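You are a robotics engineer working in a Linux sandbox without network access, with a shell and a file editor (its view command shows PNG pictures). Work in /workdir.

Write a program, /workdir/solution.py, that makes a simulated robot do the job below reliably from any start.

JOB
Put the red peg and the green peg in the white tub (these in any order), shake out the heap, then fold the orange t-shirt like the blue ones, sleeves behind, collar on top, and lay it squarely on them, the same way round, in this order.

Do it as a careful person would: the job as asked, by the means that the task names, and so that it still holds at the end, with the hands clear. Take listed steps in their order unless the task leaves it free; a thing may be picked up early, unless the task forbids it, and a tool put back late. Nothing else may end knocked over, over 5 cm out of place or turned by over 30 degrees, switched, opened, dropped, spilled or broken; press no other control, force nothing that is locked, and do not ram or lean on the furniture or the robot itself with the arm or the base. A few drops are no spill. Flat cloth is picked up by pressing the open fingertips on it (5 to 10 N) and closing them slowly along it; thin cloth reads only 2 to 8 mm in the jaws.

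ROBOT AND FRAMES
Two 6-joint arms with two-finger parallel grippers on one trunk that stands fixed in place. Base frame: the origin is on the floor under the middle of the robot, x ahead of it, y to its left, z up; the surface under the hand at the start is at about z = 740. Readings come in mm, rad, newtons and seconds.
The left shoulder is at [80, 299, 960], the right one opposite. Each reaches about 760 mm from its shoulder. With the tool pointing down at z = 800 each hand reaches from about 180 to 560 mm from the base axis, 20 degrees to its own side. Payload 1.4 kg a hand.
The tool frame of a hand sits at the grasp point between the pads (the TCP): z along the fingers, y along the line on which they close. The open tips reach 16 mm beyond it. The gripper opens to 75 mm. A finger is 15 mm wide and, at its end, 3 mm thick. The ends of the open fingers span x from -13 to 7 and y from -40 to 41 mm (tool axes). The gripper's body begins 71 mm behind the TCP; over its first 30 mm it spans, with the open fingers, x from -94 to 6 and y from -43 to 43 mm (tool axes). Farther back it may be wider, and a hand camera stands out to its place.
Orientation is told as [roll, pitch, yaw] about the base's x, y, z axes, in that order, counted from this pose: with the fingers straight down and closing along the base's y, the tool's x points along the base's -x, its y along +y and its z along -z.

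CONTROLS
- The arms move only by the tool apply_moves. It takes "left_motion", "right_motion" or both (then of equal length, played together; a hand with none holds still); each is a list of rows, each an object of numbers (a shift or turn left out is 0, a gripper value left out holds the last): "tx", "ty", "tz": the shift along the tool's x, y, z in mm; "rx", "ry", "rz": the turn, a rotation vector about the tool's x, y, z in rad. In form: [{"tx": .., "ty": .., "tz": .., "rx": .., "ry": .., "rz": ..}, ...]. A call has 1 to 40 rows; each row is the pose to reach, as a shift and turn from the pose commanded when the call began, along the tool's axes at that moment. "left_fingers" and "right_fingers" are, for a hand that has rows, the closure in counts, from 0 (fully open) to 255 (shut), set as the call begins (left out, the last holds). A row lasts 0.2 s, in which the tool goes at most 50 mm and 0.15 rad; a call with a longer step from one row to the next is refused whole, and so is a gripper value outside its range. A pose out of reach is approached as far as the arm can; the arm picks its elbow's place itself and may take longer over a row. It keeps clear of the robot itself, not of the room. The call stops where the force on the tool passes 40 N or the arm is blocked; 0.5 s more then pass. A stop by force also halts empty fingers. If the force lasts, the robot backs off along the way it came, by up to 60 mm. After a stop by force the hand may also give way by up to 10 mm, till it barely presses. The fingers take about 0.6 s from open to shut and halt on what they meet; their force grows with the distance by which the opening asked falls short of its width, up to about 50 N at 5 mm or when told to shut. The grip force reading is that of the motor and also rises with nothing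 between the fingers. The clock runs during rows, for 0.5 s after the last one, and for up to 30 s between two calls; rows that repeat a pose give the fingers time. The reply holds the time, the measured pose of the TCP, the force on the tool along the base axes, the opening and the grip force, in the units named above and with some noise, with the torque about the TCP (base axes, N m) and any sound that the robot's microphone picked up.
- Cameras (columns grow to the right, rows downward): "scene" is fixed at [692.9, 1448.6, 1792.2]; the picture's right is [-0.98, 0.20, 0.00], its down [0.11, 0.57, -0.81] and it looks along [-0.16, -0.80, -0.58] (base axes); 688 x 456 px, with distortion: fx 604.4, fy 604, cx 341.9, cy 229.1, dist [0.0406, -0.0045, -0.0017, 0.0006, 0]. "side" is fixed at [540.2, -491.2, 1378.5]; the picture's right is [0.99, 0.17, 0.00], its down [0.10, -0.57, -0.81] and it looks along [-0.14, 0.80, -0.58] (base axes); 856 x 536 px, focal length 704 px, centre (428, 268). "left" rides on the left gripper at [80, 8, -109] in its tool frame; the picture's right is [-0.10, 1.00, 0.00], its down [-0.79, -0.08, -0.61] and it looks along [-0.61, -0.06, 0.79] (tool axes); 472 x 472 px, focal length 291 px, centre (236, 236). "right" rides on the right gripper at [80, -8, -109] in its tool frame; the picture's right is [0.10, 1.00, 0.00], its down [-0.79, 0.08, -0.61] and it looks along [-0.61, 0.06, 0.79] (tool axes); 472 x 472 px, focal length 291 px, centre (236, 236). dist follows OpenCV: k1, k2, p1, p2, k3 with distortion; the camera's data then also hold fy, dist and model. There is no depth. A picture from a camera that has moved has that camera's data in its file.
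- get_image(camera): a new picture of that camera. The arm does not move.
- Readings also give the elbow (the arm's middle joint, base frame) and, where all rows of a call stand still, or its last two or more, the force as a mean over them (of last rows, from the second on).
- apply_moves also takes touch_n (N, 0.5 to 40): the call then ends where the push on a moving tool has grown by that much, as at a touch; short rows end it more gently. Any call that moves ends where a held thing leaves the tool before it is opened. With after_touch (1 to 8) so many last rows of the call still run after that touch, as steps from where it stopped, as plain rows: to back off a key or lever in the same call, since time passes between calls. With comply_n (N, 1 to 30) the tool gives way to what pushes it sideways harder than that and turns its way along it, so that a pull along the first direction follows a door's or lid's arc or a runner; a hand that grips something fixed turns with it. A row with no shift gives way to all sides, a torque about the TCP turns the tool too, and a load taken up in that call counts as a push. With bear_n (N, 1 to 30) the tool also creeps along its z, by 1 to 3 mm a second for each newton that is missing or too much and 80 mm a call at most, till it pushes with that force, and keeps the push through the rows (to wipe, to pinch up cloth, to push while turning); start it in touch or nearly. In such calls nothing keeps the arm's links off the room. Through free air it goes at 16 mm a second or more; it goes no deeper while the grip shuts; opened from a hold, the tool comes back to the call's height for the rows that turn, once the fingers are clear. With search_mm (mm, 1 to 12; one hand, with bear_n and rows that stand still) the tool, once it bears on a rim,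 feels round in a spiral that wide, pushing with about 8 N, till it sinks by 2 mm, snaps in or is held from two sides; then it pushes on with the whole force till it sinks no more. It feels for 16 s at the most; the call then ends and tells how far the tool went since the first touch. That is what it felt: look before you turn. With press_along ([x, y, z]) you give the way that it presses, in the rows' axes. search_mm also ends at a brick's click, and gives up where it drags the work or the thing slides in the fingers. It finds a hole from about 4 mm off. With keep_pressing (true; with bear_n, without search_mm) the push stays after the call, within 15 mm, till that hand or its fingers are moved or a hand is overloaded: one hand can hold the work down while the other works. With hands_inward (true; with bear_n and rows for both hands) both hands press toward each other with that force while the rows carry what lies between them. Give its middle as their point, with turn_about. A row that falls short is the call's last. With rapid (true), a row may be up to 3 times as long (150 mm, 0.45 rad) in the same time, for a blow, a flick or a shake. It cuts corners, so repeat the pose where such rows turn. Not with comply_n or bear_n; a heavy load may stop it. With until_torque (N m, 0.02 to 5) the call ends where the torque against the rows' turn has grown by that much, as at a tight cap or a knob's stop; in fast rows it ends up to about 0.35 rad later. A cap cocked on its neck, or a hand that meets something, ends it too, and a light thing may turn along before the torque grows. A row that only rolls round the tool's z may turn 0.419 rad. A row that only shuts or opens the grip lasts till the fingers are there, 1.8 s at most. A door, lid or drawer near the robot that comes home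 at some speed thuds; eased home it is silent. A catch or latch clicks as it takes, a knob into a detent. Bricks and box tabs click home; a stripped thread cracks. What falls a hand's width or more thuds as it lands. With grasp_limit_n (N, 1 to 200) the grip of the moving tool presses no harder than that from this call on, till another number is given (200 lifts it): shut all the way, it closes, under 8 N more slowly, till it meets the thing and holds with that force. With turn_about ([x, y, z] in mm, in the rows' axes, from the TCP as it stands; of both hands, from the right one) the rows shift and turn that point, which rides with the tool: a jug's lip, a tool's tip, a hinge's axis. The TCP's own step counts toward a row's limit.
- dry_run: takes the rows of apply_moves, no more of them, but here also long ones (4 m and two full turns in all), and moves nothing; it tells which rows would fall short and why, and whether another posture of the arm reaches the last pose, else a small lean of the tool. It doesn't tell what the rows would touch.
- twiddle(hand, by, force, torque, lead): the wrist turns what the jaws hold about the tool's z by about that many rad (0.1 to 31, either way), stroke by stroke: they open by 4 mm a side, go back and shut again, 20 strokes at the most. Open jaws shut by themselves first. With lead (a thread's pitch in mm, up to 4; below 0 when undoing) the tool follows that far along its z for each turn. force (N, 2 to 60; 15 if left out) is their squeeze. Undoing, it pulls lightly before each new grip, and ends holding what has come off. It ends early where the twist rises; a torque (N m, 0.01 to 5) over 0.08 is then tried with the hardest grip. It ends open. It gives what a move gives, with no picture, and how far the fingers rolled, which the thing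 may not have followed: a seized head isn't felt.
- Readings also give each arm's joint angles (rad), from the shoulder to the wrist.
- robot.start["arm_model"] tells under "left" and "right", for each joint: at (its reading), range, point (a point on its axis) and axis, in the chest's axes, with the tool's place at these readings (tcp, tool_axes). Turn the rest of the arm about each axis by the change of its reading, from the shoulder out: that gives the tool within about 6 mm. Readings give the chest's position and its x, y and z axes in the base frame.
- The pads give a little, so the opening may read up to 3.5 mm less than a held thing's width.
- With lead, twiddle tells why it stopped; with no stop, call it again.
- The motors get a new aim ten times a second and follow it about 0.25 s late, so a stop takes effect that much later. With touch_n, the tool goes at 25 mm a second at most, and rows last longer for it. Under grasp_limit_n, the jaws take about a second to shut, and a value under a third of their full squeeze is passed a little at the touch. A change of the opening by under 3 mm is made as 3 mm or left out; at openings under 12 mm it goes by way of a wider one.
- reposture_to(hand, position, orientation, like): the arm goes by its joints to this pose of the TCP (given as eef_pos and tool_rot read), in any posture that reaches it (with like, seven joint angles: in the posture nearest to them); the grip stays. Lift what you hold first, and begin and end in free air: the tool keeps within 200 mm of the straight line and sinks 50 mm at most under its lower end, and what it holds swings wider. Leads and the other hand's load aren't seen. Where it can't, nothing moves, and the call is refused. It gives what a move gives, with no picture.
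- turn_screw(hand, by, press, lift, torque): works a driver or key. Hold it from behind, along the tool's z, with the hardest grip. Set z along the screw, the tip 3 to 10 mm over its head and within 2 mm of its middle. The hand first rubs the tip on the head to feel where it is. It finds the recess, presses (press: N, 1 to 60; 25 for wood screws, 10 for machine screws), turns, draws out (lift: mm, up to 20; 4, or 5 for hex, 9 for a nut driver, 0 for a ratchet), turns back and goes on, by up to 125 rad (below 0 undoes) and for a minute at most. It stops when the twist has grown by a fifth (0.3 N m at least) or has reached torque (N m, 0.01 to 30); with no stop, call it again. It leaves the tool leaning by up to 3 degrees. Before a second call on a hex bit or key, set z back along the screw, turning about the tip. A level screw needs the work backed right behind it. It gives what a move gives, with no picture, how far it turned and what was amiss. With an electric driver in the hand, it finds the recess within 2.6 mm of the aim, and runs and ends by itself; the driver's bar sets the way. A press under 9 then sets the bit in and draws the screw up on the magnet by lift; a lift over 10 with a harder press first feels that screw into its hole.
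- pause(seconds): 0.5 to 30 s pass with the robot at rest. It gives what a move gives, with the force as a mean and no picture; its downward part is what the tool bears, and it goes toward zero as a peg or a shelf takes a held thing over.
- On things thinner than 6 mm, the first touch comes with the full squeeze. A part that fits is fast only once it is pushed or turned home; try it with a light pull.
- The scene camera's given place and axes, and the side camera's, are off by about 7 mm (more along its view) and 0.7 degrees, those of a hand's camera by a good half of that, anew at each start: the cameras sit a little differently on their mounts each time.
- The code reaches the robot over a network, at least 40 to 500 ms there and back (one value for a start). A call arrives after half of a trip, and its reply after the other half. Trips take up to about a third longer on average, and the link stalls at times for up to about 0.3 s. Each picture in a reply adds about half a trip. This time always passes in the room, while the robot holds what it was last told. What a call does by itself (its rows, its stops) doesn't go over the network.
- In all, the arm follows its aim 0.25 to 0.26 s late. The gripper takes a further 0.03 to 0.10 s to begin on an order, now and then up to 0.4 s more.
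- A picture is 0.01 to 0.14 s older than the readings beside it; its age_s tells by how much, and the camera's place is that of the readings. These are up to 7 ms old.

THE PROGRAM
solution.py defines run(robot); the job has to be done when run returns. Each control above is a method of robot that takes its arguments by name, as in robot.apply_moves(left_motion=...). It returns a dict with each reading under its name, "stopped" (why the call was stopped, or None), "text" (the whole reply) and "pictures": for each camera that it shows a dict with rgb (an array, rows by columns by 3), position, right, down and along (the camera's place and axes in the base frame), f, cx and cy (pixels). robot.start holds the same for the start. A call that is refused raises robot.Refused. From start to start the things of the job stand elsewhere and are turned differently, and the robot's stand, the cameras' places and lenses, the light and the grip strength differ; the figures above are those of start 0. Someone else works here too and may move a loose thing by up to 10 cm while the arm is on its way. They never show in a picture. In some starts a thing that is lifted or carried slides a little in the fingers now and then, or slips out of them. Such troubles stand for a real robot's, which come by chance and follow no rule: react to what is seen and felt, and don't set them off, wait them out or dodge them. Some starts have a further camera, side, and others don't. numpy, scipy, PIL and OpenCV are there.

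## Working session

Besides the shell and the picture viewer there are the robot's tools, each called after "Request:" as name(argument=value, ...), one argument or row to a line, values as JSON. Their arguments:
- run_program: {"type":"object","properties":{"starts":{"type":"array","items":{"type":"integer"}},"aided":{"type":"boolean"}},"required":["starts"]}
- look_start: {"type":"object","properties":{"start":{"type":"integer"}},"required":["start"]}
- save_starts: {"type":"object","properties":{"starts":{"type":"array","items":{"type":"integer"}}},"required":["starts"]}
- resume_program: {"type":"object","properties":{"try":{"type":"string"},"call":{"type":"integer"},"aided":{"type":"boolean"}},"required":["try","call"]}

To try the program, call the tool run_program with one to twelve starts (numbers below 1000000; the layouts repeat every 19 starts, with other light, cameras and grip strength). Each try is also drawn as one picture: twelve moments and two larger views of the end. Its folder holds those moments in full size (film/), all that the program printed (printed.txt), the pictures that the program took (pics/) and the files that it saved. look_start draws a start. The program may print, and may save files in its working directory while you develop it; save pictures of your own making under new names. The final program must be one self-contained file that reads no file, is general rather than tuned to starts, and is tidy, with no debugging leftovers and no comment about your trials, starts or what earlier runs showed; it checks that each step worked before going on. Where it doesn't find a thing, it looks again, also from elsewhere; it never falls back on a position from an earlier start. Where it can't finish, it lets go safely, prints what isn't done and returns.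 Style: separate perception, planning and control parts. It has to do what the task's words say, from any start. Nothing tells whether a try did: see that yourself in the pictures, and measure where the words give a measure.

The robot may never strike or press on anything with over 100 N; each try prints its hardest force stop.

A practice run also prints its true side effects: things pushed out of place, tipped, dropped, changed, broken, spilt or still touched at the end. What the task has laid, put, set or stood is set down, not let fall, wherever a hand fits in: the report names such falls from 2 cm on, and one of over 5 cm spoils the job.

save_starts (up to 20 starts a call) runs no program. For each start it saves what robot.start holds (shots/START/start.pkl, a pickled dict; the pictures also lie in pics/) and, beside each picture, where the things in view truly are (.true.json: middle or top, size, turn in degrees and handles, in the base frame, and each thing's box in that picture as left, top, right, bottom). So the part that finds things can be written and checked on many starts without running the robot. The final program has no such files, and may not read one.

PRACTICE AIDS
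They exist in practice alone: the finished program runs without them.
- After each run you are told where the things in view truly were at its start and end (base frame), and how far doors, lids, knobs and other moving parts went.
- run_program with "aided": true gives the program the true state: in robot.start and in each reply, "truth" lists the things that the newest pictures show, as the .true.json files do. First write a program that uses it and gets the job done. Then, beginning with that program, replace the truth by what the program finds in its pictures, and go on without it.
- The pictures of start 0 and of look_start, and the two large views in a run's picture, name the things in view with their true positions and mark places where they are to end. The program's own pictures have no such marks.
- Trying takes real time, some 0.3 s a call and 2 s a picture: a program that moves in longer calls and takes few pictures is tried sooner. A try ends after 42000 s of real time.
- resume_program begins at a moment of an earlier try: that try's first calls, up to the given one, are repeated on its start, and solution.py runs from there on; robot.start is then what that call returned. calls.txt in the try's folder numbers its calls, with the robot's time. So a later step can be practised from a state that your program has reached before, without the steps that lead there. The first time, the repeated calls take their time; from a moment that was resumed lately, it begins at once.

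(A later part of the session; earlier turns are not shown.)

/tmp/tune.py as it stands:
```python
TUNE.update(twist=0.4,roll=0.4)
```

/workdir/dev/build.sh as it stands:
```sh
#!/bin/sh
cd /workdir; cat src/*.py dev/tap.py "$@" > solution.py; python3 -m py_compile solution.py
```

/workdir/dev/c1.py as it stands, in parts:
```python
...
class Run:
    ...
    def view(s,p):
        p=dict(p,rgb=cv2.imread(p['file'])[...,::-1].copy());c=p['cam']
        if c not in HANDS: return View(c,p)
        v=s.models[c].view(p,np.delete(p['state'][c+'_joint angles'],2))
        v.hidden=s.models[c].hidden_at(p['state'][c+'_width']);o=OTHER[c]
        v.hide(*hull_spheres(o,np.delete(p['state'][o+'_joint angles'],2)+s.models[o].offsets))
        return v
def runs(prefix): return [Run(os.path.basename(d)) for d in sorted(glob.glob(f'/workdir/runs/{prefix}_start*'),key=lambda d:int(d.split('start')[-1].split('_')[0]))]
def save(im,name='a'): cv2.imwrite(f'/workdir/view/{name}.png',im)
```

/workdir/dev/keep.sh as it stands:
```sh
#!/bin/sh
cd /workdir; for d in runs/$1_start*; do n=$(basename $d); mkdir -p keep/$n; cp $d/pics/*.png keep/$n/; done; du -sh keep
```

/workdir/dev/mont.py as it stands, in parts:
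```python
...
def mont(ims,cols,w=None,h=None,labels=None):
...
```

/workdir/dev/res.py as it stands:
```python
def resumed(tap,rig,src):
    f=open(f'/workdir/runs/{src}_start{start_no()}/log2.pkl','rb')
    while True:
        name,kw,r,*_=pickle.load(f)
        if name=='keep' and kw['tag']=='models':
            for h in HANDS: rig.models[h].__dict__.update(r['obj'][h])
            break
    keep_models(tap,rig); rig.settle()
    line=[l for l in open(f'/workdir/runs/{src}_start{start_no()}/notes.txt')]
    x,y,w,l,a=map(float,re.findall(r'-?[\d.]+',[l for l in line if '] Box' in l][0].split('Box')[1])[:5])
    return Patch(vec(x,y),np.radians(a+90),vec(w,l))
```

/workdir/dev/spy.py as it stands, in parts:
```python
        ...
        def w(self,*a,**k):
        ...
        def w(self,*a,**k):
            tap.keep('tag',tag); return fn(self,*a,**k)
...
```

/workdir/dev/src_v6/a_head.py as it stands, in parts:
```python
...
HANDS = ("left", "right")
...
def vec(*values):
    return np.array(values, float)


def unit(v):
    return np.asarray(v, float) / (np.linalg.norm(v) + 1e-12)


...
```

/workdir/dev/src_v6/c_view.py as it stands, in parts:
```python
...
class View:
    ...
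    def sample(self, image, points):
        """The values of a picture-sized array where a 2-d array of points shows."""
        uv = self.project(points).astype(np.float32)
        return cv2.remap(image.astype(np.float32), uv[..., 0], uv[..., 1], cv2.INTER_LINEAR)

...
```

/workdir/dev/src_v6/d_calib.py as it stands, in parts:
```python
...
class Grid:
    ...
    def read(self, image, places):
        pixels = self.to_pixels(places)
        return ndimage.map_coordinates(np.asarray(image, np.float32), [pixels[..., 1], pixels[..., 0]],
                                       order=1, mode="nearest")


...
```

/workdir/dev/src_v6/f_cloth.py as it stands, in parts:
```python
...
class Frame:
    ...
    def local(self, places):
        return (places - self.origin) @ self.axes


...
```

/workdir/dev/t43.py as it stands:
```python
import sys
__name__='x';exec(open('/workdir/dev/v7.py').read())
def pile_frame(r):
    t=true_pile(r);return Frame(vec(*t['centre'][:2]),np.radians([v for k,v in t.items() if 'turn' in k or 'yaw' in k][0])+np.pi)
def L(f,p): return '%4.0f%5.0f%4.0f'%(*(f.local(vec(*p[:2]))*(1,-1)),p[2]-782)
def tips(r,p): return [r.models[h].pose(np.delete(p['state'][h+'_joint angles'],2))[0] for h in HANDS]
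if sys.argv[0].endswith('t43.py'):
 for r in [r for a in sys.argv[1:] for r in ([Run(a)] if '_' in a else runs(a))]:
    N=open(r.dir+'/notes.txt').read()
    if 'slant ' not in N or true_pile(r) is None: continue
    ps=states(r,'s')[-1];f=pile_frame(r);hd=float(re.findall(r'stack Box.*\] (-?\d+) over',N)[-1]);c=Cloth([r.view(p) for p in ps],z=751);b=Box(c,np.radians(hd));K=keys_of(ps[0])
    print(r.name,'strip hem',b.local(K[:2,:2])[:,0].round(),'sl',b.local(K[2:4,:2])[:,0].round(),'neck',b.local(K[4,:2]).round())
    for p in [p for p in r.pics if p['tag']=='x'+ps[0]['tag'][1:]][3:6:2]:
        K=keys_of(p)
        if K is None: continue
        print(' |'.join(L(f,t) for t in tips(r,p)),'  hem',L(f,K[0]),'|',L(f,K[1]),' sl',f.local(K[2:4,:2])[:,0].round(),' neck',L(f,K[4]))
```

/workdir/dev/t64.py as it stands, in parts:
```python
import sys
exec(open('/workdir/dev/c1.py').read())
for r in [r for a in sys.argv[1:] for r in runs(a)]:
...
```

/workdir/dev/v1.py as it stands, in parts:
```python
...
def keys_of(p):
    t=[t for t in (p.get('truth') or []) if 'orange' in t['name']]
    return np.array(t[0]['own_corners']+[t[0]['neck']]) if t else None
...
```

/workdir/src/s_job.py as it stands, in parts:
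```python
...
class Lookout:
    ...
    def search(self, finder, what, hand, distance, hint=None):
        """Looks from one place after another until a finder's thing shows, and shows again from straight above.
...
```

Request:
run_program(
  starts=[96,87,88,83,80,89,78,79,86,94,76,106],
  aided=true,
)

```text
start 96: the program ran to its end; ended at 582 s after 275 calls; force stops 0; side effects: none; picture: runs/036_start96/film.png
truly, at the start (base frame, mm): red peg middle [465.0, 284.0, 748.0], turned -111.0 degrees; peg tub top [515.0, 426.0, 744.0], turned -75.0 degrees; green peg middle [572.0, 292.0, 748.0], turned -123.0 degrees; orange t-shirt middle [598.0, -9.0, 769.0], its own corners (two of the hem, then the upper outer ends) [[635.0, -25.0, 741.0], [584.0, -28.0, 741.0], [483.0, -28.0, 741.0], [639.0, 50.0, 741.0]], the middle of its top edge [576.0, -17.0, 789.0], 20% lying open; white tub middle [515.0, 426.0, 763.0], turned -75.0 degrees
truly, at the end (base frame, mm): red peg middle [510.0, 448.0, 752.0], turned -162.0 degrees; peg tub top [515.0, 427.0, 744.0], turned -75.0 degrees; green peg middle [522.0, 416.0, 752.0], turned -161.0 degrees; orange t-shirt middle [482.0, -373.0, 805.0], its own corners (two of the hem, then the upper outer ends) [[546.0, -346.0, 783.0], [508.0, -417.0, 786.0], [558.0, -366.0, 798.0], [502.0, -425.0, 794.0]], the middle of its top edge [564.0, -409.0, 783.0], 23% lying open; folded blue t-shirt middle [500.0, -391.0, 771.0], turned -112.0 degrees; folded blue t-shirt middle [505.0, -398.0, 750.0], turned -115.0 degrees

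start 87: the program ran to its end; ended at 599 s after 286 calls; force stops 0; side effects: none; picture: runs/036_start87/film.png
truly, at the start (base frame, mm): red peg middle [496.0, 209.0, 748.0], turned -77.0 degrees; peg tub top [515.0, 356.0, 744.0], turned -100.0 degrees; green peg middle [584.0, 219.0, 748.0], turned -87.0 degrees; orange t-shirt middle [588.0, -59.0, 767.0], its own corners (two of the hem, then the upper outer ends) [[572.0, -28.0, 745.0], [567.0, -55.0, 741.0], [499.0, -119.0, 741.0], [684.0, -36.0, 742.0]], the middle of its top edge [600.0, -104.0, 743.0], 22% lying open; white tub middle [515.0, 356.0, 763.0], turned -100.0 degrees
truly, at the end (base frame, mm): red peg middle [510.0, 378.0, 752.0], turned 6.0 degrees; peg tub top [515.0, 357.0, 744.0], turned -100.0 degrees; green peg middle [511.0, 347.0, 752.0], turned 180.0 degrees; orange t-shirt middle [472.0, -429.0, 798.0], its own corners (two of the hem, then the upper outer ends) [[506.0, -330.0, 780.0], [540.0, -420.0, 795.0], [521.0, -380.0, 797.0], [541.0, -436.0, 785.0]], the middle of its top edge [599.0, -423.0, 783.0], 28% lying open; folded blue t-shirt middle [493.0, -430.0, 771.0], turned -74.0 degrees; folded blue t-shirt middle [507.0, -429.0, 750.0], turned -77.0 degrees

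start 88: the program ran to its end; ended at 602 s after 287 calls; force stops 0; side effects: none; picture: runs/036_start88/film.png
truly, at the start (base frame, mm): red peg middle [469.0, 265.0, 748.0], turned -109.0 degrees; peg tub top [533.0, 414.0, 744.0], turned -75.0 degrees; green peg middle [571.0, 254.0, 748.0], turned -70.0 degrees; orange t-shirt middle [582.0, -11.0, 767.0], its own corners (two of the hem, then the upper outer ends) [[598.0, -42.0, 745.0], [603.0, -15.0, 741.0], [671.0, 49.0, 741.0], [486.0, -34.0, 742.0]], the middle of its top edge [570.0, 34.0, 743.0], 22% lying open; white tub middle [533.0, 414.0, 763.0], turned -75.0 degrees
truly, at the end (base frame, mm): red peg middle [539.0, 429.0, 752.0], turned -175.0 degrees; peg tub top [538.0, 414.0, 744.0], turned -81.0 degrees; green peg middle [545.0, 398.0, 752.0], turned -173.0 degrees; orange t-shirt middle [471.0, -395.0, 801.0], its own corners (two of the hem, then the upper outer ends) [[567.0, -376.0, 788.0], [535.0, -429.0, 790.0], [538.0, -374.0, 808.0], [528.0, -403.0, 800.0]], the middle of its top edge [585.0, -397.0, 783.0], 27% lying open; folded blue t-shirt middle [481.0, -399.0, 771.0], turned -97.0 degrees; folded blue t-shirt middle [490.0, -414.0, 750.0], turned -99.0 degrees

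start 83: the program ran to its end; ended at 642 s after 307 calls; force stops 0; side effects: none; picture: runs/036_start83/film.png
truly, at the start (base frame, mm): red peg middle [514.0, 251.0, 748.0], turned -89.0 degrees; peg tub top [509.0, 434.0, 744.0], turned -78.0 degrees; green peg middle [578.0, 283.0, 748.0], turned -80.0 degrees; orange t-shirt middle [598.0, -19.0, 770.0], its own corners (two of the hem, then the upper outer ends) [[590.0, 52.0, 742.0], [596.0, -3.0, 741.0], [496.0, -55.0, 741.0], [673.0, 41.0, 741.0]], the middle of its top edge [571.0, -104.0, 745.0], 20% lying open; white tub middle [509.0, 434.0, 763.0], turned -78.0 degrees
truly, at the end (base frame, mm): red peg middle [503.0, 454.0, 752.0], turned 18.0 degrees; peg tub top [511.0, 441.0, 744.0], turned -76.0 degrees; green peg middle [520.0, 431.0, 752.0], turned -163.0 degrees; orange t-shirt middle [405.0, 3.0, 745.0], its own corners (two of the hem, then the upper outer ends) [[256.0, 237.0, 746.0], [557.0, 180.0, 752.0], [630.0, -103.0, 745.0], [298.0, -115.0, 754.0]], the middle of its top edge [398.0, -180.0, 742.0], 86% lying open

start 80: the program ran to its end; ended at 606 s after 287 calls; force stops 0; side effects: none; picture: runs/036_start80/film.png
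truly, at the start (base frame, mm): red peg middle [479.0, 275.0, 748.0], turned -105.0 degrees; peg tub top [507.0, 416.0, 744.0], turned -59.0 degrees; green peg middle [548.0, 275.0, 748.0], turned -57.0 degrees; orange t-shirt middle [598.0, -9.0, 769.0], its own corners (two of the hem, then the upper outer ends) [[635.0, -25.0, 741.0], [584.0, -28.0, 741.0], [483.0, -28.0, 741.0], [639.0, 50.0, 741.0]], the middle of its top edge [576.0, -17.0, 789.0], 20% lying open; white tub middle [507.0, 416.0, 763.0], turned -59.0 degrees
truly, at the end (base frame, mm): red peg middle [507.0, 440.0, 752.0], turned -165.0 degrees; peg tub top [509.0, 419.0, 744.0], turned -58.0 degrees; green peg middle [511.0, 405.0, 752.0], turned 14.0 degrees; orange t-shirt middle [465.0, -375.0, 798.0], its own corners (two of the hem, then the upper outer ends) [[547.0, -353.0, 800.0], [512.0, -417.0, 791.0], [535.0, -366.0, 794.0], [524.0, -423.0, 797.0]], the middle of its top edge [574.0, -423.0, 775.0], 28% lying open; folded blue t-shirt middle [464.0, -374.0, 771.0], turned -103.0 degrees; folded blue t-shirt middle [472.0, -386.0, 750.0], turned -105.0 degrees

start 89: the program ran to its end; ended at 643 s after 301 calls; force stops 0; side effects: none; picture: runs/036_start89/film.png
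truly, at the start (base frame, mm): red peg middle [514.0, 254.0, 748.0], turned -90.0 degrees; peg tub top [515.0, 442.0, 744.0], turned -87.0 degrees; green peg middle [571.0, 282.0, 748.0], turned -76.0 degrees; orange t-shirt middle [572.0, -1.0, 770.0], its own corners (two of the hem, then the upper outer ends) [[580.0, -72.0, 742.0], [574.0, -17.0, 741.0], [674.0, 35.0, 741.0], [497.0, -61.0, 741.0]], the middle of its top edge [599.0, 84.0, 745.0], 20% lying open; white tub middle [515.0, 442.0, 763.0], turned -87.0 degrees
truly, at the end (base frame, mm): red peg middle [508.0, 464.0, 752.0], turned 26.0 degrees; peg tub top [517.0, 448.0, 744.0], turned -84.0 degrees; green peg middle [520.0, 437.0, 752.0], turned -163.0 degrees; orange t-shirt middle [469.0, -414.0, 798.0], its own corners (two of the hem, then the upper outer ends) [[522.0, -359.0, 793.0], [525.0, -426.0, 783.0], [560.0, -490.0, 759.0], [541.0, -439.0, 791.0]], the middle of its top edge [581.0, -350.0, 783.0], 30% lying open; folded blue t-shirt middle [481.0, -404.0, 771.0], turned -72.0 degrees; folded blue t-shirt middle [494.0, -404.0, 750.0], turned -75.0 degrees

start 78: the program ran to its end; ended at 675 s after 318 calls; force stops 0; side effects: none; picture: runs/036_start78/film.png
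truly, at the start (base frame, mm): red peg middle [479.0, 268.0, 748.0], turned -103.0 degrees; peg tub top [539.0, 408.0, 744.0], turned -84.0 degrees; green peg middle [537.0, 265.0, 748.0], turned -89.0 degrees; orange t-shirt middle [572.0, -11.0, 769.0], its own corners (two of the hem, then the upper outer ends) [[535.0, 5.0, 741.0], [586.0, 8.0, 741.0], [687.0, 8.0, 741.0], [531.0, -70.0, 741.0]], the middle of its top edge [594.0, -3.0, 789.0], 20% lying open; white tub middle [539.0, 408.0, 763.0], turned -84.0 degrees
truly, at the end (base frame, mm): red peg middle [534.0, 429.0, 752.0], turned -162.0 degrees; peg tub top [538.0, 409.0, 744.0], turned -84.0 degrees; green peg middle [537.0, 397.0, 752.0], turned -167.0 degrees; orange t-shirt middle [347.0, -53.0, 748.0], its own corners (two of the hem, then the upper outer ends) [[437.0, 122.0, 742.0], [281.0, 175.0, 742.0], [479.0, -74.0, 741.0], [443.0, -198.0, 743.0]], the middle of its top edge [301.0, -232.0, 750.0], 47% lying open

start 79: the program ran to its end; ended at 779 s after 316 calls; force stops 0; side effects: none; picture: runs/036_start79/film.png
truly, at the start (base frame, mm): red peg middle [504.0, 269.0, 748.0], turned -95.0 degrees; peg tub top [525.0, 423.0, 744.0], turned -68.0 degrees; green peg middle [572.0, 278.0, 748.0], turned -69.0 degrees; orange t-shirt middle [572.0, -1.0, 770.0], its own corners (two of the hem, then the upper outer ends) [[580.0, -72.0, 742.0], [574.0, -17.0, 741.0], [674.0, 35.0, 741.0], [497.0, -61.0, 741.0]], the middle of its top edge [599.0, 84.0, 745.0], 20% lying open; white tub middle [525.0, 423.0, 763.0], turned -68.0 degrees
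truly, at the end (base frame, mm): red peg middle [525.0, 448.0, 752.0], turned -166.0 degrees; peg tub top [527.0, 427.0, 744.0], turned -67.0 degrees; green peg middle [530.0, 417.0, 752.0], turned -165.0 degrees; orange t-shirt middle [410.0, -33.0, 744.0], its own corners (two of the hem, then the upper outer ends) [[273.0, 187.0, 753.0], [564.0, 182.0, 744.0], [645.0, -135.0, 742.0], [243.0, -94.0, 752.0]], the middle of its top edge [407.0, -230.0, 742.0], 92% lying open

start 86: the program ran to its end; ended at 670 s after 297 calls; force stops 0; side effects: none; picture: runs/036_start86/film.png
truly, at the start (base frame, mm): red peg middle [502.0, 283.0, 748.0], turned -92.0 degrees; peg tub top [487.0, 412.0, 744.0], turned -92.0 degrees; green peg middle [578.0, 281.0, 748.0], turned -105.0 degrees; orange t-shirt middle [598.0, -19.0, 770.0], its own corners (two of the hem, then the upper outer ends) [[590.0, 52.0, 742.0], [596.0, -3.0, 741.0], [496.0, -55.0, 741.0], [673.0, 41.0, 741.0]], the middle of its top edge [571.0, -104.0, 745.0], 20% lying open; white tub middle [487.0, 412.0, 763.0], turned -92.0 degrees; folded blue t-shirt middle [475.0, -374.0, 771.0], turned -94.0 degrees; folded blue t-shirt middle [485.0, -386.0, 750.0], turned -96.0 degrees
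truly, at the end (base frame, mm): red peg middle [490.0, 439.0, 752.0], turned 25.0 degrees; peg tub top [503.0, 419.0, 744.0], turned -92.0 degrees; green peg middle [506.0, 406.0, 752.0], turned 14.0 degrees; orange t-shirt middle [361.0, -49.0, 748.0], its own corners (two of the hem, then the upper outer ends) [[332.0, 177.0, 748.0], [488.0, 106.0, 742.0], [502.0, -157.0, 743.0], [426.0, -83.0, 760.0]], the middle of its top edge [296.0, -263.0, 758.0], 59% lying open

start 94: the program ran to its end; ended at 621 s after 273 calls; force stops 0; side effects: none; picture: runs/036_start94/film.png
truly, at the start (base frame, mm): red peg middle [488.0, 308.0, 748.0], turned -76.0 degrees; peg tub top [492.0, 474.0, 744.0], turned -82.0 degrees; green peg middle [565.0, 319.0, 748.0], turned -105.0 degrees; orange t-shirt middle [582.0, 39.0, 767.0], its own corners (two of the hem, then the upper outer ends) [[598.0, 8.0, 745.0], [603.0, 35.0, 741.0], [671.0, 99.0, 741.0], [486.0, 16.0, 742.0]], the middle of its top edge [570.0, 84.0, 743.0], 22% lying open; white tub middle [492.0, 474.0, 763.0], turned -82.0 degrees
truly, at the end (base frame, mm): red peg middle [481.0, 498.0, 752.0], turned 32.0 degrees; peg tub top [496.0, 479.0, 744.0], turned -79.0 degrees; green peg middle [495.0, 468.0, 752.0], turned 21.0 degrees; orange t-shirt middle [454.0, -350.0, 802.0], its own corners (two of the hem, then the upper outer ends) [[519.0, -399.0, 791.0], [502.0, -401.0, 785.0], [506.0, -322.0, 808.0], [515.0, -396.0, 801.0]], the middle of its top edge [583.0, -399.0, 793.0], 27% lying open; folded blue t-shirt middle [460.0, -350.0, 771.0], turned -111.0 degrees; folded blue t-shirt middle [466.0, -358.0, 750.0], turned -113.0 degrees

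start 76: the program ran to its end; ended at 622 s after 291 calls; force stops 0; side effects: none; picture: runs/036_start76/film.png
truly, at the start (base frame, mm): red peg middle [489.0, 261.0, 748.0], turned -97.0 degrees; peg tub top [537.0, 406.0, 744.0], turned -81.0 degrees; green peg middle [546.0, 273.0, 748.0], turned -96.0 degrees; orange t-shirt middle [582.0, -11.0, 767.0], its own corners (two of the hem, then the upper outer ends) [[598.0, -42.0, 745.0], [603.0, -15.0, 741.0], [671.0, 49.0, 741.0], [486.0, -34.0, 742.0]], the middle of its top edge [570.0, 34.0, 743.0], 22% lying open; brown carton back wall middle [425.0, 34.0, 675.0], turned to 89.8 degrees (shut 90.0, open 0.0); white tub middle [537.0, 406.0, 763.0], turned -81.0 degrees
truly, at the end (base frame, mm): red peg middle [535.0, 430.0, 752.0], turned -164.0 degrees; peg tub top [537.0, 406.0, 744.0], turned -81.0 degrees; green peg middle [538.0, 396.0, 752.0], turned 8.0 degrees; orange t-shirt middle [502.0, -390.0, 799.0], its own corners (two of the hem, then the upper outer ends) [[502.0, -319.0, 792.0], [567.0, -379.0, 791.0], [535.0, -324.0, 782.0], [580.0, -369.0, 793.0]], the middle of its top edge [607.0, -327.0, 783.0], 29% lying open; folded blue t-shirt middle [508.0, -384.0, 771.0], turned -63.0 degrees; folded blue t-shirt middle [521.0, -389.0, 750.0], turned -66.0 degrees
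truly, parts that move: brown carton back wall turns from 90 (shut) to 0 (open) degrees: 89.8 at the start, 89.8 to 89.8 on the way, 89.8 at the end

start 106: the program ran to its end; ended at 619 s after 316 calls; force stops 0; side effects: none; picture: runs/036_start106/film.png
truly, at the start (base frame, mm): red peg middle [496.0, 209.0, 748.0], turned -77.0 degrees; peg tub top [515.0, 356.0, 744.0], turned -100.0 degrees; green peg middle [584.0, 219.0, 748.0], turned -87.0 degrees; orange t-shirt middle [588.0, -59.0, 767.0], its own corners (two of the hem, then the upper outer ends) [[572.0, -28.0, 745.0], [567.0, -55.0, 741.0], [499.0, -119.0, 741.0], [684.0, -36.0, 742.0]], the middle of its top edge [600.0, -104.0, 743.0], 22% lying open; white tub middle [515.0, 356.0, 763.0], turned -100.0 degrees
truly, at the end (base frame, mm): red peg middle [510.0, 381.0, 752.0], turned 12.0 degrees; peg tub top [520.0, 359.0, 744.0], turned -99.0 degrees; green peg middle [518.0, 349.0, 752.0], turned -172.0 degrees; orange t-shirt middle [479.0, -434.0, 800.0], its own corners (two of the hem, then the upper outer ends) [[552.0, -348.0, 783.0], [563.0, -452.0, 785.0], [548.0, -422.0, 812.0], [546.0, -450.0, 796.0]], the middle of its top edge [596.0, -427.0, 783.0], 27% lying open; folded blue t-shirt middle [493.0, -430.0, 771.0], turned -74.0 degrees; folded blue t-shirt middle [507.0, -429.0, 750.0], turned -77.0 degrees
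```

```bash
cd /workdir && dev/keep.sh 036; cat > dev/t66.py <<'EOF'
import glob,re,sys
rows=[]
for f in sorted(sum([glob.glob(f'/workdir/runs/{a}_start*/notes.txt') for a in sys.argv[1:]],[])):
    s='';k=0;n=0;tu=0
    for l in open(f):
        if 'SET' in l: s=l.split('SET')[1].strip()
        if re.search(r'\] S\d',l): n+=1
        if 'tuck_sides' in l: tu+=1
        if '] stack' in l: w=re.findall(r'\[(\d+)\. (\d+)\.\] -?\d+ over',l)[0][0]
        if 'slant' in l: sw=round(float(l.split('swing')[1].split()[0]))
        if 'END' in l: rows.append((s,f.split('start')[1].split('/')[0]+'.%d'%k,'n%d t%d'%(n,tu),w,'sw%d'%sw,re.sub(r' open \S+','',l.split('END')[1].strip())));k+=1;n=tu=0
for r in sorted(rows): print(*r)
EOF
python3 dev/t66.py 036; grep -h "TROUBLE\|STOP\|REFUSED\|short by" runs/036*/notes.txt | cut -d']' -f2 | cut -c1-70 | sed 's/[0-9. ]*$//' | sort | uniq -c; tail -qn1 runs/036*/notes.txt | cut -c1-18 | tr '\n' ' '; python3 dev/v10.py 036
```

```text
455M	keep
0.45 174 106.2 n5 t1 162 sw144 e0.70 s0.42 o1.11 c1.01 m0.00 f0.36 h1.27 | u 106 -97 f 94 -118 top 47 cuffs 50 hem 89 neck 15
0.45 174 76.0 n4 t1 162 sw0 e0.29 s0.44 o0.20 c0.66 m0.36 f0.38 h1.06 | u 93 -79 f 115 -112 top 49 cuffs 57 hem 56 neck 5
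0.45 174 79.1 n7 t1 174 sw68 e0.50 s0.54 o0.64 c0.81 m1.08 f0.41 h0.66 | u 88 -109 f 105 -112 top 41 cuffs -7 hem 66 neck 13
0.45 174 80.0 n5 t1 170 sw112 e0.38 s0.26 o0.25 c0.81 m0.48 f0.36 h0.45 | u 96 -106 f 113 -106 top 37 cuffs 30 hem 113 neck -13
0.45 174 83.1 n8 t1 164 sw124 e0.55 s0.63 o0.40 c0.74 m0.66 f0.37 h0.73 | u 81 -94 f 117 -109 top 42 cuffs 59 hem 25 neck -24
0.45 174 87.1 n8 t1 168 sw140 e0.63 s0.44 o0.51 c0.71 m0.12 f0.38 h0.73 | u 103 -68 f 107 -116 top 40 cuffs 85 hem 94 neck 6
0.45 174 88.0 n4 t1 162 sw145 e0.22 s0.40 o0.30 c0.76 m0.66 f0.39 h0.90 | u 86 -79 f 105 -107 top 44 cuffs 83 hem 119 neck -7
0.45 174 96.0 n5 t1 170 sw145 e0.30 s0.17 o0.35 c0.89 m0.06 f0.36 h1.11 | u 110 -81 f 94 -115 top 47 cuffs 52 hem 111 neck 13
0.45 181 106.0 n4 t1 179 sw128 e0.86 s0.42 o0.62 c0.86 m0.36 f0.42 h1.24 | u 106 -84 f 96 -125 top 48 cuffs 84 hem 129 neck 12
0.45 181 78.0 n8 t1 163 sw0 e0.69 s0.67 o0.79 c0.80 m0.54 f0.38 h1.20 | u 78 -108 f 107 -112 top 48 cuffs 102 hem 119 neck 6
0.45 181 80.2 n11 t1 173 sw108 e0.25 s0.31 o0.51 c0.96 m0.54 f0.42 h0.90 | u 92 -98 f 119 -99 top 46 cuffs 58 hem 71 neck -18
0.45 181 86.0 n10 t2 171 sw88 e0.68 s0.92 o1.07 c1.21 m0.24 f0.36 h0.65 | u 101 -109 f 123 -100 top 41 cuffs 46 hem 112 neck 6
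0.45 181 88.2 n6 t1 164 sw145 e0.28 s0.10 o0.35 c0.86 m0.12 f0.42 h0.90 | u 104 -84 f 107 -104 top 44 cuffs 30 hem 56 neck 15
0.45 181 89.1 n6 t1 162 sw60 e0.31 s0.27 o0.82 c0.90 m0.36 f0.53 h1.06 | u 91 -93 f 110 -106 top 47 cuffs 46 hem 40 neck 10
0.45 181 94.0 n5 t1 183 sw84 e0.47 s0.45 o0.81 c0.94 m1.08 f0.40 h0.60 | u 108 -97 f 116 -103 top 41 cuffs -28 hem 73 neck -28
0.45 181 96.2 n5 t1 166 sw145 e0.86 s0.39 o0.28 c1.32 m0.24 f0.45 h1.58 | u 107 -72 f 78 -113 top 58 cuffs 77 hem 80 neck 13
0.62 174 106.1 n8 t1 173 sw140 e0.68 s1.02 o0.67 c0.89 m0.48 f0.39 h1.26 | u 102 -108 f 92 -123 top 47 cuffs 30 hem 138 neck -11
0.62 174 78.1 n11 t2 168 sw0 e0.54 s0.40 o0.38 c0.59 m0.30 f0.41 h1.16 | u 80 -92 f 106 -114 top 48 cuffs 71 hem 61 neck -17
0.62 174 79.0 n9 t2 162 sw80 e0.65 s0.73 o0.52 c0.84 m0.06 f0.43 h0.70 | u 94 -90 f 106 -120 top 40 cuffs 33 hem 117 neck -6
0.62 174 83.0 n8 t1 166 sw124 e0.47 s0.43 o0.55 c0.92 m0.96 f0.41 h0.56 | u 100 -85 f 127 -109 top 38 cuffs 69 hem 79 neck -30
0.62 174 87.0 n4 t1 177 sw128 e0.54 s0.50 o0.36 c0.71 m0.06 f0.37 h0.75 | u 110 -76 f 117 -113 top 40 cuffs 54 hem 116 neck 20
0.62 174 89.2 n7 t1 166 sw60 e0.78 s0.90 o0.97 c0.94 m1.14 f0.46 h0.78 | u 97 -89 f 112 -110 top 41 cuffs -54 hem 65 neck 17
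0.62 174 94.1 n17 t2 162 sw92 e0.57 s0.70 o0.34 c0.97 m0.42 f0.52 h1.08 | u 82 -83 f 130 -106 top 51 cuffs 66 hem 8 neck 4
0.62 181 106.3 n4 t1 173 sw136 e0.44 s0.32 o0.63 c0.79 m0.54 f0.44 h1.21 | u 92 -91 f 99 -118 top 47 cuffs 26 hem 103 neck -25
0.62 181 76.1 n17 t1 163 sw0 e0.28 s0.44 o0.80 c0.77 m0.18 f0.38 h0.94 | u 97 -95 f 116 -113 top 47 cuffs 61 hem 83 neck 5
0.62 181 80.1 n5 t1 184 sw100 e0.26 s0.46 o0.26 c0.79 m0.66 f0.36 h0.70 | u 98 -95 f 121 -98 top 42 cuffs 25 hem 81 neck -14
0.62 181 87.2 n9 t2 165 sw140 e0.71 s0.57 o1.36 c1.03 m0.00 f0.41 h0.77 | u 98 -100 f 103 -119 top 40 cuffs 59 hem 96 neck -23
0.62 181 88.1 n11 t1 175 sw145 e0.27 s0.22 o0.30 c0.83 m0.48 f0.41 h0.93 | u 92 -85 f 98 -107 top 45 cuffs 20 hem 69 neck -7
0.62 181 89.0 n10 t1 157 sw64 e0.46 s0.21 o0.48 c0.75 m0.36 f0.53 h1.01 | u 92 -99 f 116 -104 top 46 cuffs 95 hem 91 neck -0
0.62 181 96.1 n10 t1 177 sw145 e0.33 s0.27 o0.41 c0.92 m1.02 f0.37 h1.16 | u 100 -83 f 102 -103 top 51 cuffs 24 hem 108 neck -14
      1  STOP stopped in row 13 (right hand): the held thing left the tool; th
      1  TROUBLE lay stopped in row 13 (right hand): the held thing left the t
      1  TROUBLE pinch the cloth is not between the fingers
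      1  TROUBLE shake_out the t-shirt's end lies against the pile
      1  left hand out of reach, approached as far as the arm can: row 1 (row
      1  right hand out of reach, approached as far as the arm can: row 1 (row
[316 619s 99m] END [291 622s 95m] END [318 675s 104m] S2 [316 777s 109m] S2 [287 606s 94m] END [307 642s 100m] S2 [297 669s 100m] S2 [286 599s 96m] END [287 602s 93m] END [301 643s 98m] END [273 621s 92m] END [275 581s 94m] END 
```

View /workdir/view/a.png

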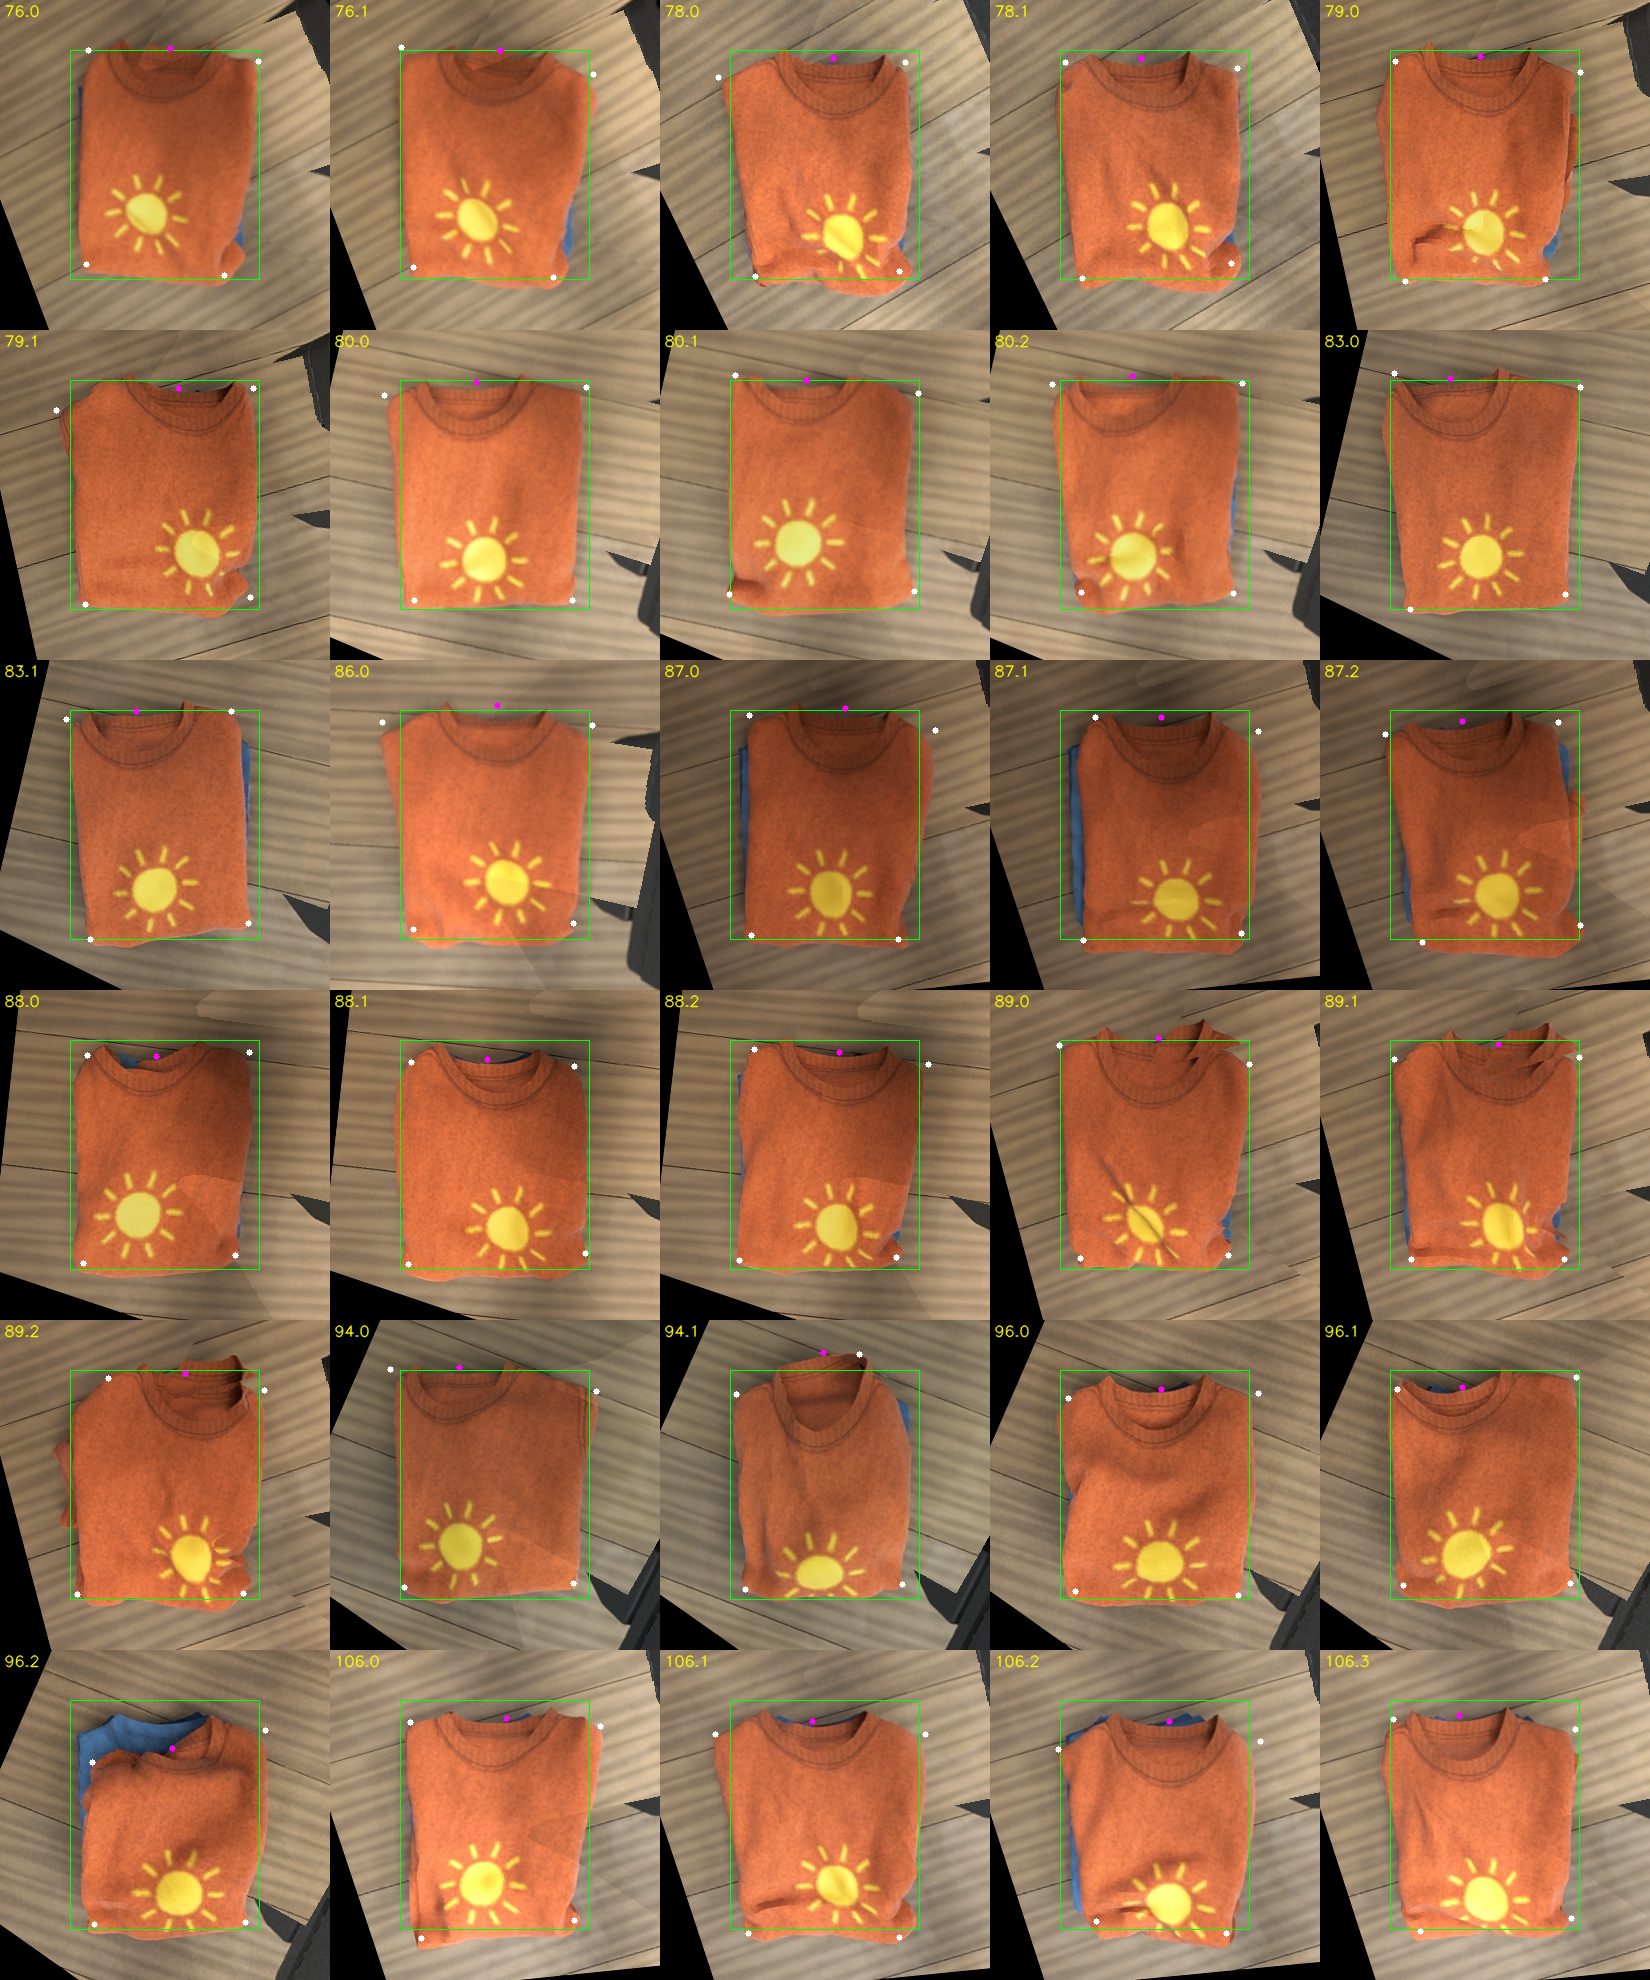

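```bash
cd /workdir && cat > dev/v11.py <<'EOF'
import sys
_m11=__name__;__name__='x';exec(open('/workdir/dev/v10.py').read())
def sidepic(r,p):
    v=r.view(p);f=pile_frame(r);w=unit(f.origin-v.position[:2]);s,z=np.meshgrid(np.arange(-165,165,1.0),np.arange(850,720,-1.0))
    P=np.dstack([f.origin+s[...,None]*vec(w[1],-w[0]),z]);im=v.sample(v.rgb,P)[...,::-1].astype(np.uint8).copy();im[850-782-46,::4]=(0,255,0);return im
if _m11=='__main__':
    ims=[];lab=[]
    for r in runs(sys.argv[1]):
        if sys.argv[2:] and r.name[9:] not in sys.argv[2:]: continue
        for i,p in enumerate([p for p in r.pics if p['tag']=='end' and p['cam']=='left']): ims.append(sidepic(r,p));lab.append(f'{r.name[9:]}.{i}')
    save(mont(ims,5,330,130,lab))
EOF
python3 dev/v11.py 036; python3 - <<'EOF'
exec(open('/workdir/dev/c1.py').read())
for r in runs('036')+runs('035'):
    last=None;o=[]
    for p in r.pics:
        for t in p['truth'] or []:
            if t['name']=='peg tub':
                if last is not None and np.linalg.norm(np.subtract(t['top'],last))>2.5: o.append((p['call'],p['tag'],np.subtract(t['top'],last)[:2].tolist()))
                last=t['top']
    if o: print(r.name,o)
EOF
```

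```text
036_start79 [(38, None, [2.0, 4.0])]
036_start80 [(39, None, [1.0, 3.0])]
036_start83 [(40, None, [2.0, 7.0])]
036_start86 [(38, None, [6.0, 10.0]), (51, None, [10.0, -3.0])]
036_start88 [(53, None, [5.0, 0.0])]
036_start89 [(38, None, [2.0, 6.0])]
036_start94 [(38, None, [2.0, 7.0]), (51, None, [2.0, -2.0])]
036_start106 [(39, None, [3.0, 4.0])]
035_start51 [(38, None, [7.0, 4.0]), (51, None, [-3.0, 4.0])]
035_start61 [(50, None, [2.0, -2.0])]
035_start63 [(37, None, [2.0, 3.0])]
035_start64 [(38, None, [2.0, 5.0])]
035_start65 [(38, None, [11.0, 12.0])]
035_start69 [(52, None, [2.0, -6.0])]
035_start77 [(37, None, [6.0, 5.0]), (51, None, [5.0, -3.0])]
```

View /workdir/view/a.png

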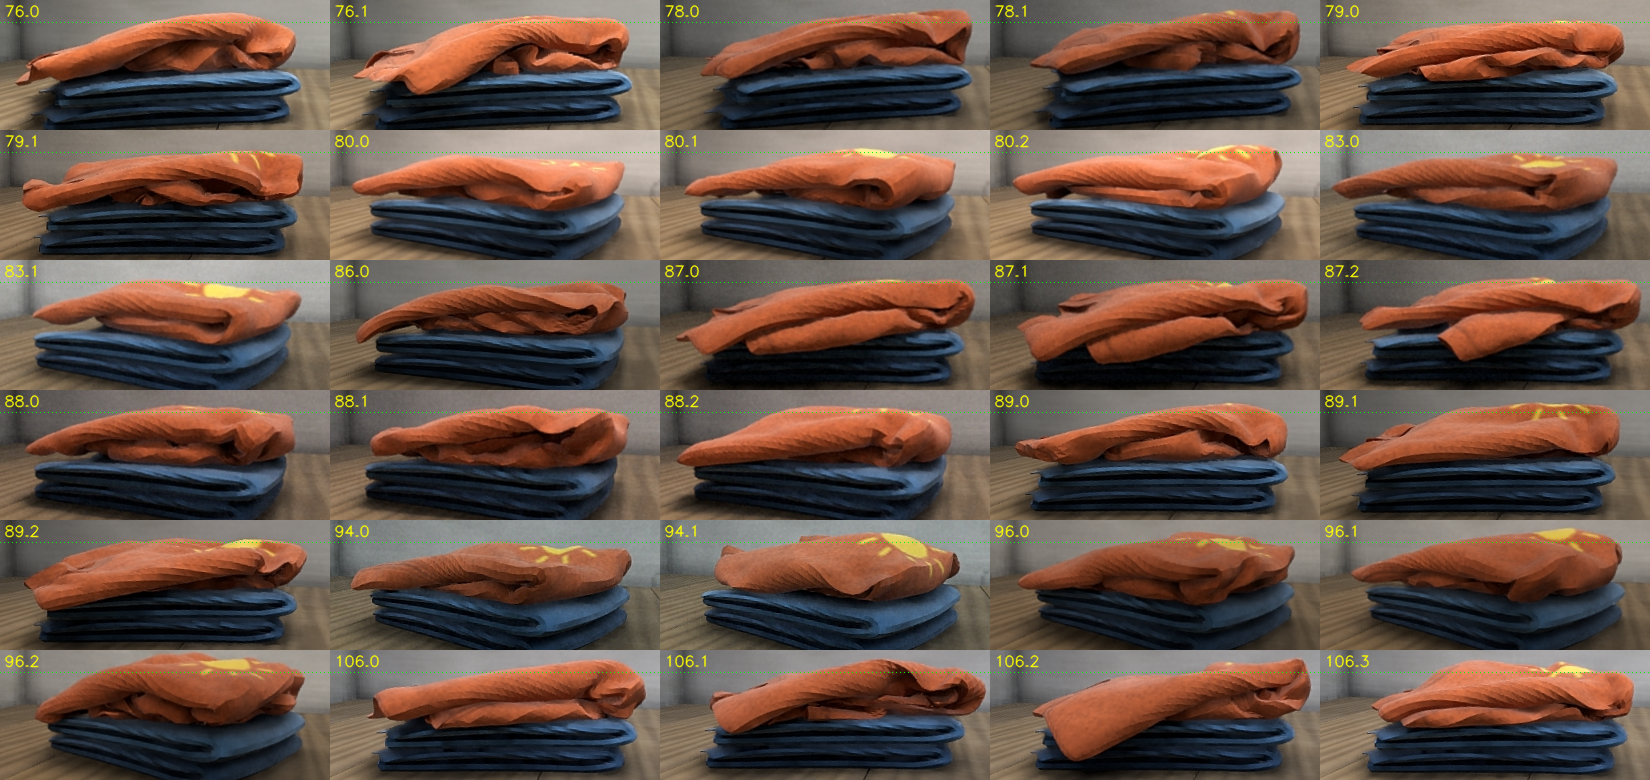

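```bash
cd /workdir && cat > dev/t67.py <<'EOF'
import sys
_m67=__name__;__name__='x';exec(open('/workdir/dev/v11.py').read())
def attempts(r):
    out=[];cur=[];last=None
    for p in r.pics:
        if p['tag']!=last and p['tag']=='end': out.append([cur,[]])
        if p['tag']=='end': out[-1][1].append(p)
        elif p['tag']!=last: cur=[]
        if p['tag']!='end' and p['cam'] not in HANDS: cur.append(p)
        last=p['tag']
    return out
if _m67=='__main__':
  for r in [r for a in sys.argv[1:] for r in runs(a)]:
    for i,(film,end) in enumerate(attempts(r)):
        f=pile_frame(r);h=film[-3];K=keys_of(h);E=keys_of(end[-1]);t=[t for t in end[-1]['truth'] if 'orange' in t['name']][0]
        print(r.name[9:]+'.%d'%i,'hands',L(f,np.mean(tips(r,h),0)),*(['hem',L(f,K[0]),L(f,K[1]),'n',L(f,K[4])] if K is not None else []),'=> hem %.0f %.0f'%tuple(-f.local(E[:2,:2])[:,1]),'neck %.0f'%-f.local(E[4,:2])[1],'top',round(t['top_z']-782))
EOF
python3 dev/t67.py 036
```

```text
76.0 hands   11  134 246 hem   41  109  92    5  140  78 n    8  170  41 => hem 37 72 neck 116 top 49
76.1 hands   13  134 245 hem   52  109  84    4  153  89 n   21  172  39 => hem 24 55 neck 114 top 47
78.0 hands    5  140 244 hem   58  149  75  -31  128  85 n    9  180  43 => hem 57 34 neck 107 top 48
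78.1 hands    7  140 246 hem   21  148  74  -24  131  77 n   -4  183  38 => hem 46 50 neck 106 top 48
79.0 hands   72   42 249 hem  146   33  79   53   42 101 n   71   82  42 => hem 58 43 neck 108 top 40
79.1 hands   66   55 248 hem   80   55  94   38   15  96 n   82   85  51 => hem 51 45 neck 107 top 41
80.0 hands   55  -44 244 hem   97  -37  54    3  -26  60 n   38    3  46 => hem 81 86 neck 113 top 37
80.1 hands   49  -30 247 hem  102  -22  98   34  -18 115 n   33   28  68 => hem 44 45 neck 114 top 42
80.2 hands   53  -38 248 hem   83  -32  79   16  -53  82 n   31   11  55 => hem 76 56 neck 118 top 46
83.0 hands   60  -69 246 hem   90  -49  81   22  -72  87 n   18  -23  46 => hem 65 54 neck 117 top 38
83.1 hands   60  -67 247 hem   52  -75  82   32  -38  84 n   39  -12  50 => hem 40 60 neck 113 top 42
86.0 hands   52   -4 246 hem  127  -18  65   12  -25  91 n   60   35  36 => hem 71 54 neck 119 top 41
87.0 hands  112  -21 247 hem  160  -18  70   77    1  92 n  100   18  46 => hem 71 62 neck 116 top 40
87.1 hands  123  -35 251 hem  171  -51  76   91  -50  89 n  119    7  42 => hem 64 57 neck 107 top 40
87.2 hands  124  -37 250 hem  165  -48  88  115  -39  90 n  100    4  41 => hem 40 48 neck 104 top 40
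88.0 hands   92 -101 247 hem  133 -128  69   52  -77  77 n   86  -47  56 => hem 44 56 neck 99 top 44
88.1 hands   91  -98 244 hem  144  -73  64   57 -108  71 n   98  -43  62 => hem 68 44 neck 96 top 45
88.2 hands   93 -101 245 hem  111  -83  52   61  -84  80 n  104  -47  56 => hem 83 57 neck 103 top 44
89.0 hands   61   62 249 hem   71   46  87   19   82  84 n   48  115  40 => hem 36 49 neck 117 top 46
89.1 hands   59   65 246 hem   61   69  74   33   45  80 n   71  127  47 => hem 65 52 neck 111 top 47
89.2 hands   56   68 249 hem   80   68  82   32   40  93 n   63  130  43 => hem 53 35 neck 112 top 41
94.0 hands   29  -13 245 hem   87    4  75   24    1  81 n    8   39  52 => hem 69 73 neck 117 top 41
94.1 hands   32  -24 244 hem   28  -12  74   37  -31  81 n   32   50  45 => hem 73 57 neck 132 top 51
96.0 hands   61 -134 245 hem   86 -118  46  -13 -126  80 n   48  -90  54 => hem 63 39 neck 96 top 47
96.1 hands   62 -132 246 hem   99 -111  74   10 -112  82 n   10  -88  75 => hem 50 54 neck 97 top 51
96.2 hands   63 -135 247 hem   80 -125  53   25 -112  83 n   64  -95  53 => hem 26 17 neck 66 top 58
106.0 hands  109  -19 247 hem  164  -55  80   81  -13 111 n   84   23  64 => hem 49 41 neck 97 top 48
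106.1 hands  121  -37 246 hem  201  -49  74   90  -55  77 n  114   -6  48 => hem 57 59 neck 93 top 47
106.2 hands  125  -41 247 hem  169  -31  64   87  -39  68 n  124  -15  46 => hem 71 62 neck 94 top 47
106.3 hands  118  -32 250 hem  148  -27  60   94  -48  84 n   96   12  43 => hem 79 61 neck 100 top 47
```

```bash
cd /workdir && cat dev/e13.py dev/r.sh; grep -n "END\|Box(\[ *[45]" runs/036_start76/notes.txt | head -4 | cut -c1-120
```

```text
def run(robot):
    tap=Tap(robot); rig=Rig(tap); look=Lookout(rig); spy(tap)
    tap.note(TUNE)
    try:
        w=ShirtWork(rig,look); w.pile=resumed(tap,rig,SRC); rig.things={'pile':(w.pile.middle,155)}; w.strip_heading=0
        c=w.survey(); w.stack(Box(c,np.radians(38)*np.sign(c.print_place[1]-c.middle[1]))); w.inspect()
    except Exception:
        tap.note(traceback.format_exc()[-700:]); print(traceback.format_exc()[-300:])
SRC='032'
#!/bin/sh
cd /workdir; echo "TUNE.update($1)" > /tmp/tune.py; dev/build.sh dev/spy.py dev/res.py ${2:-dev/e13.py} /tmp/tune.py
2:[53 64s 2m] Box([ 509. -383.] [187. 229.] 27)
16:[83 147s 23m] Box([ 509. -383.] [187. 229.] 27)
18:[86 150s 24m] stack Box([473. -36.] [162. 426.] 40 over 5 fill 0.96)
21:[105 183s 31m] END e0.29 s0.44 o0.20 c0.66 m0.36 f0.38 h1.06 | u 93 -79 f 115 -112 top 49 open 0.27 cuffs 57 hem 56 n
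```

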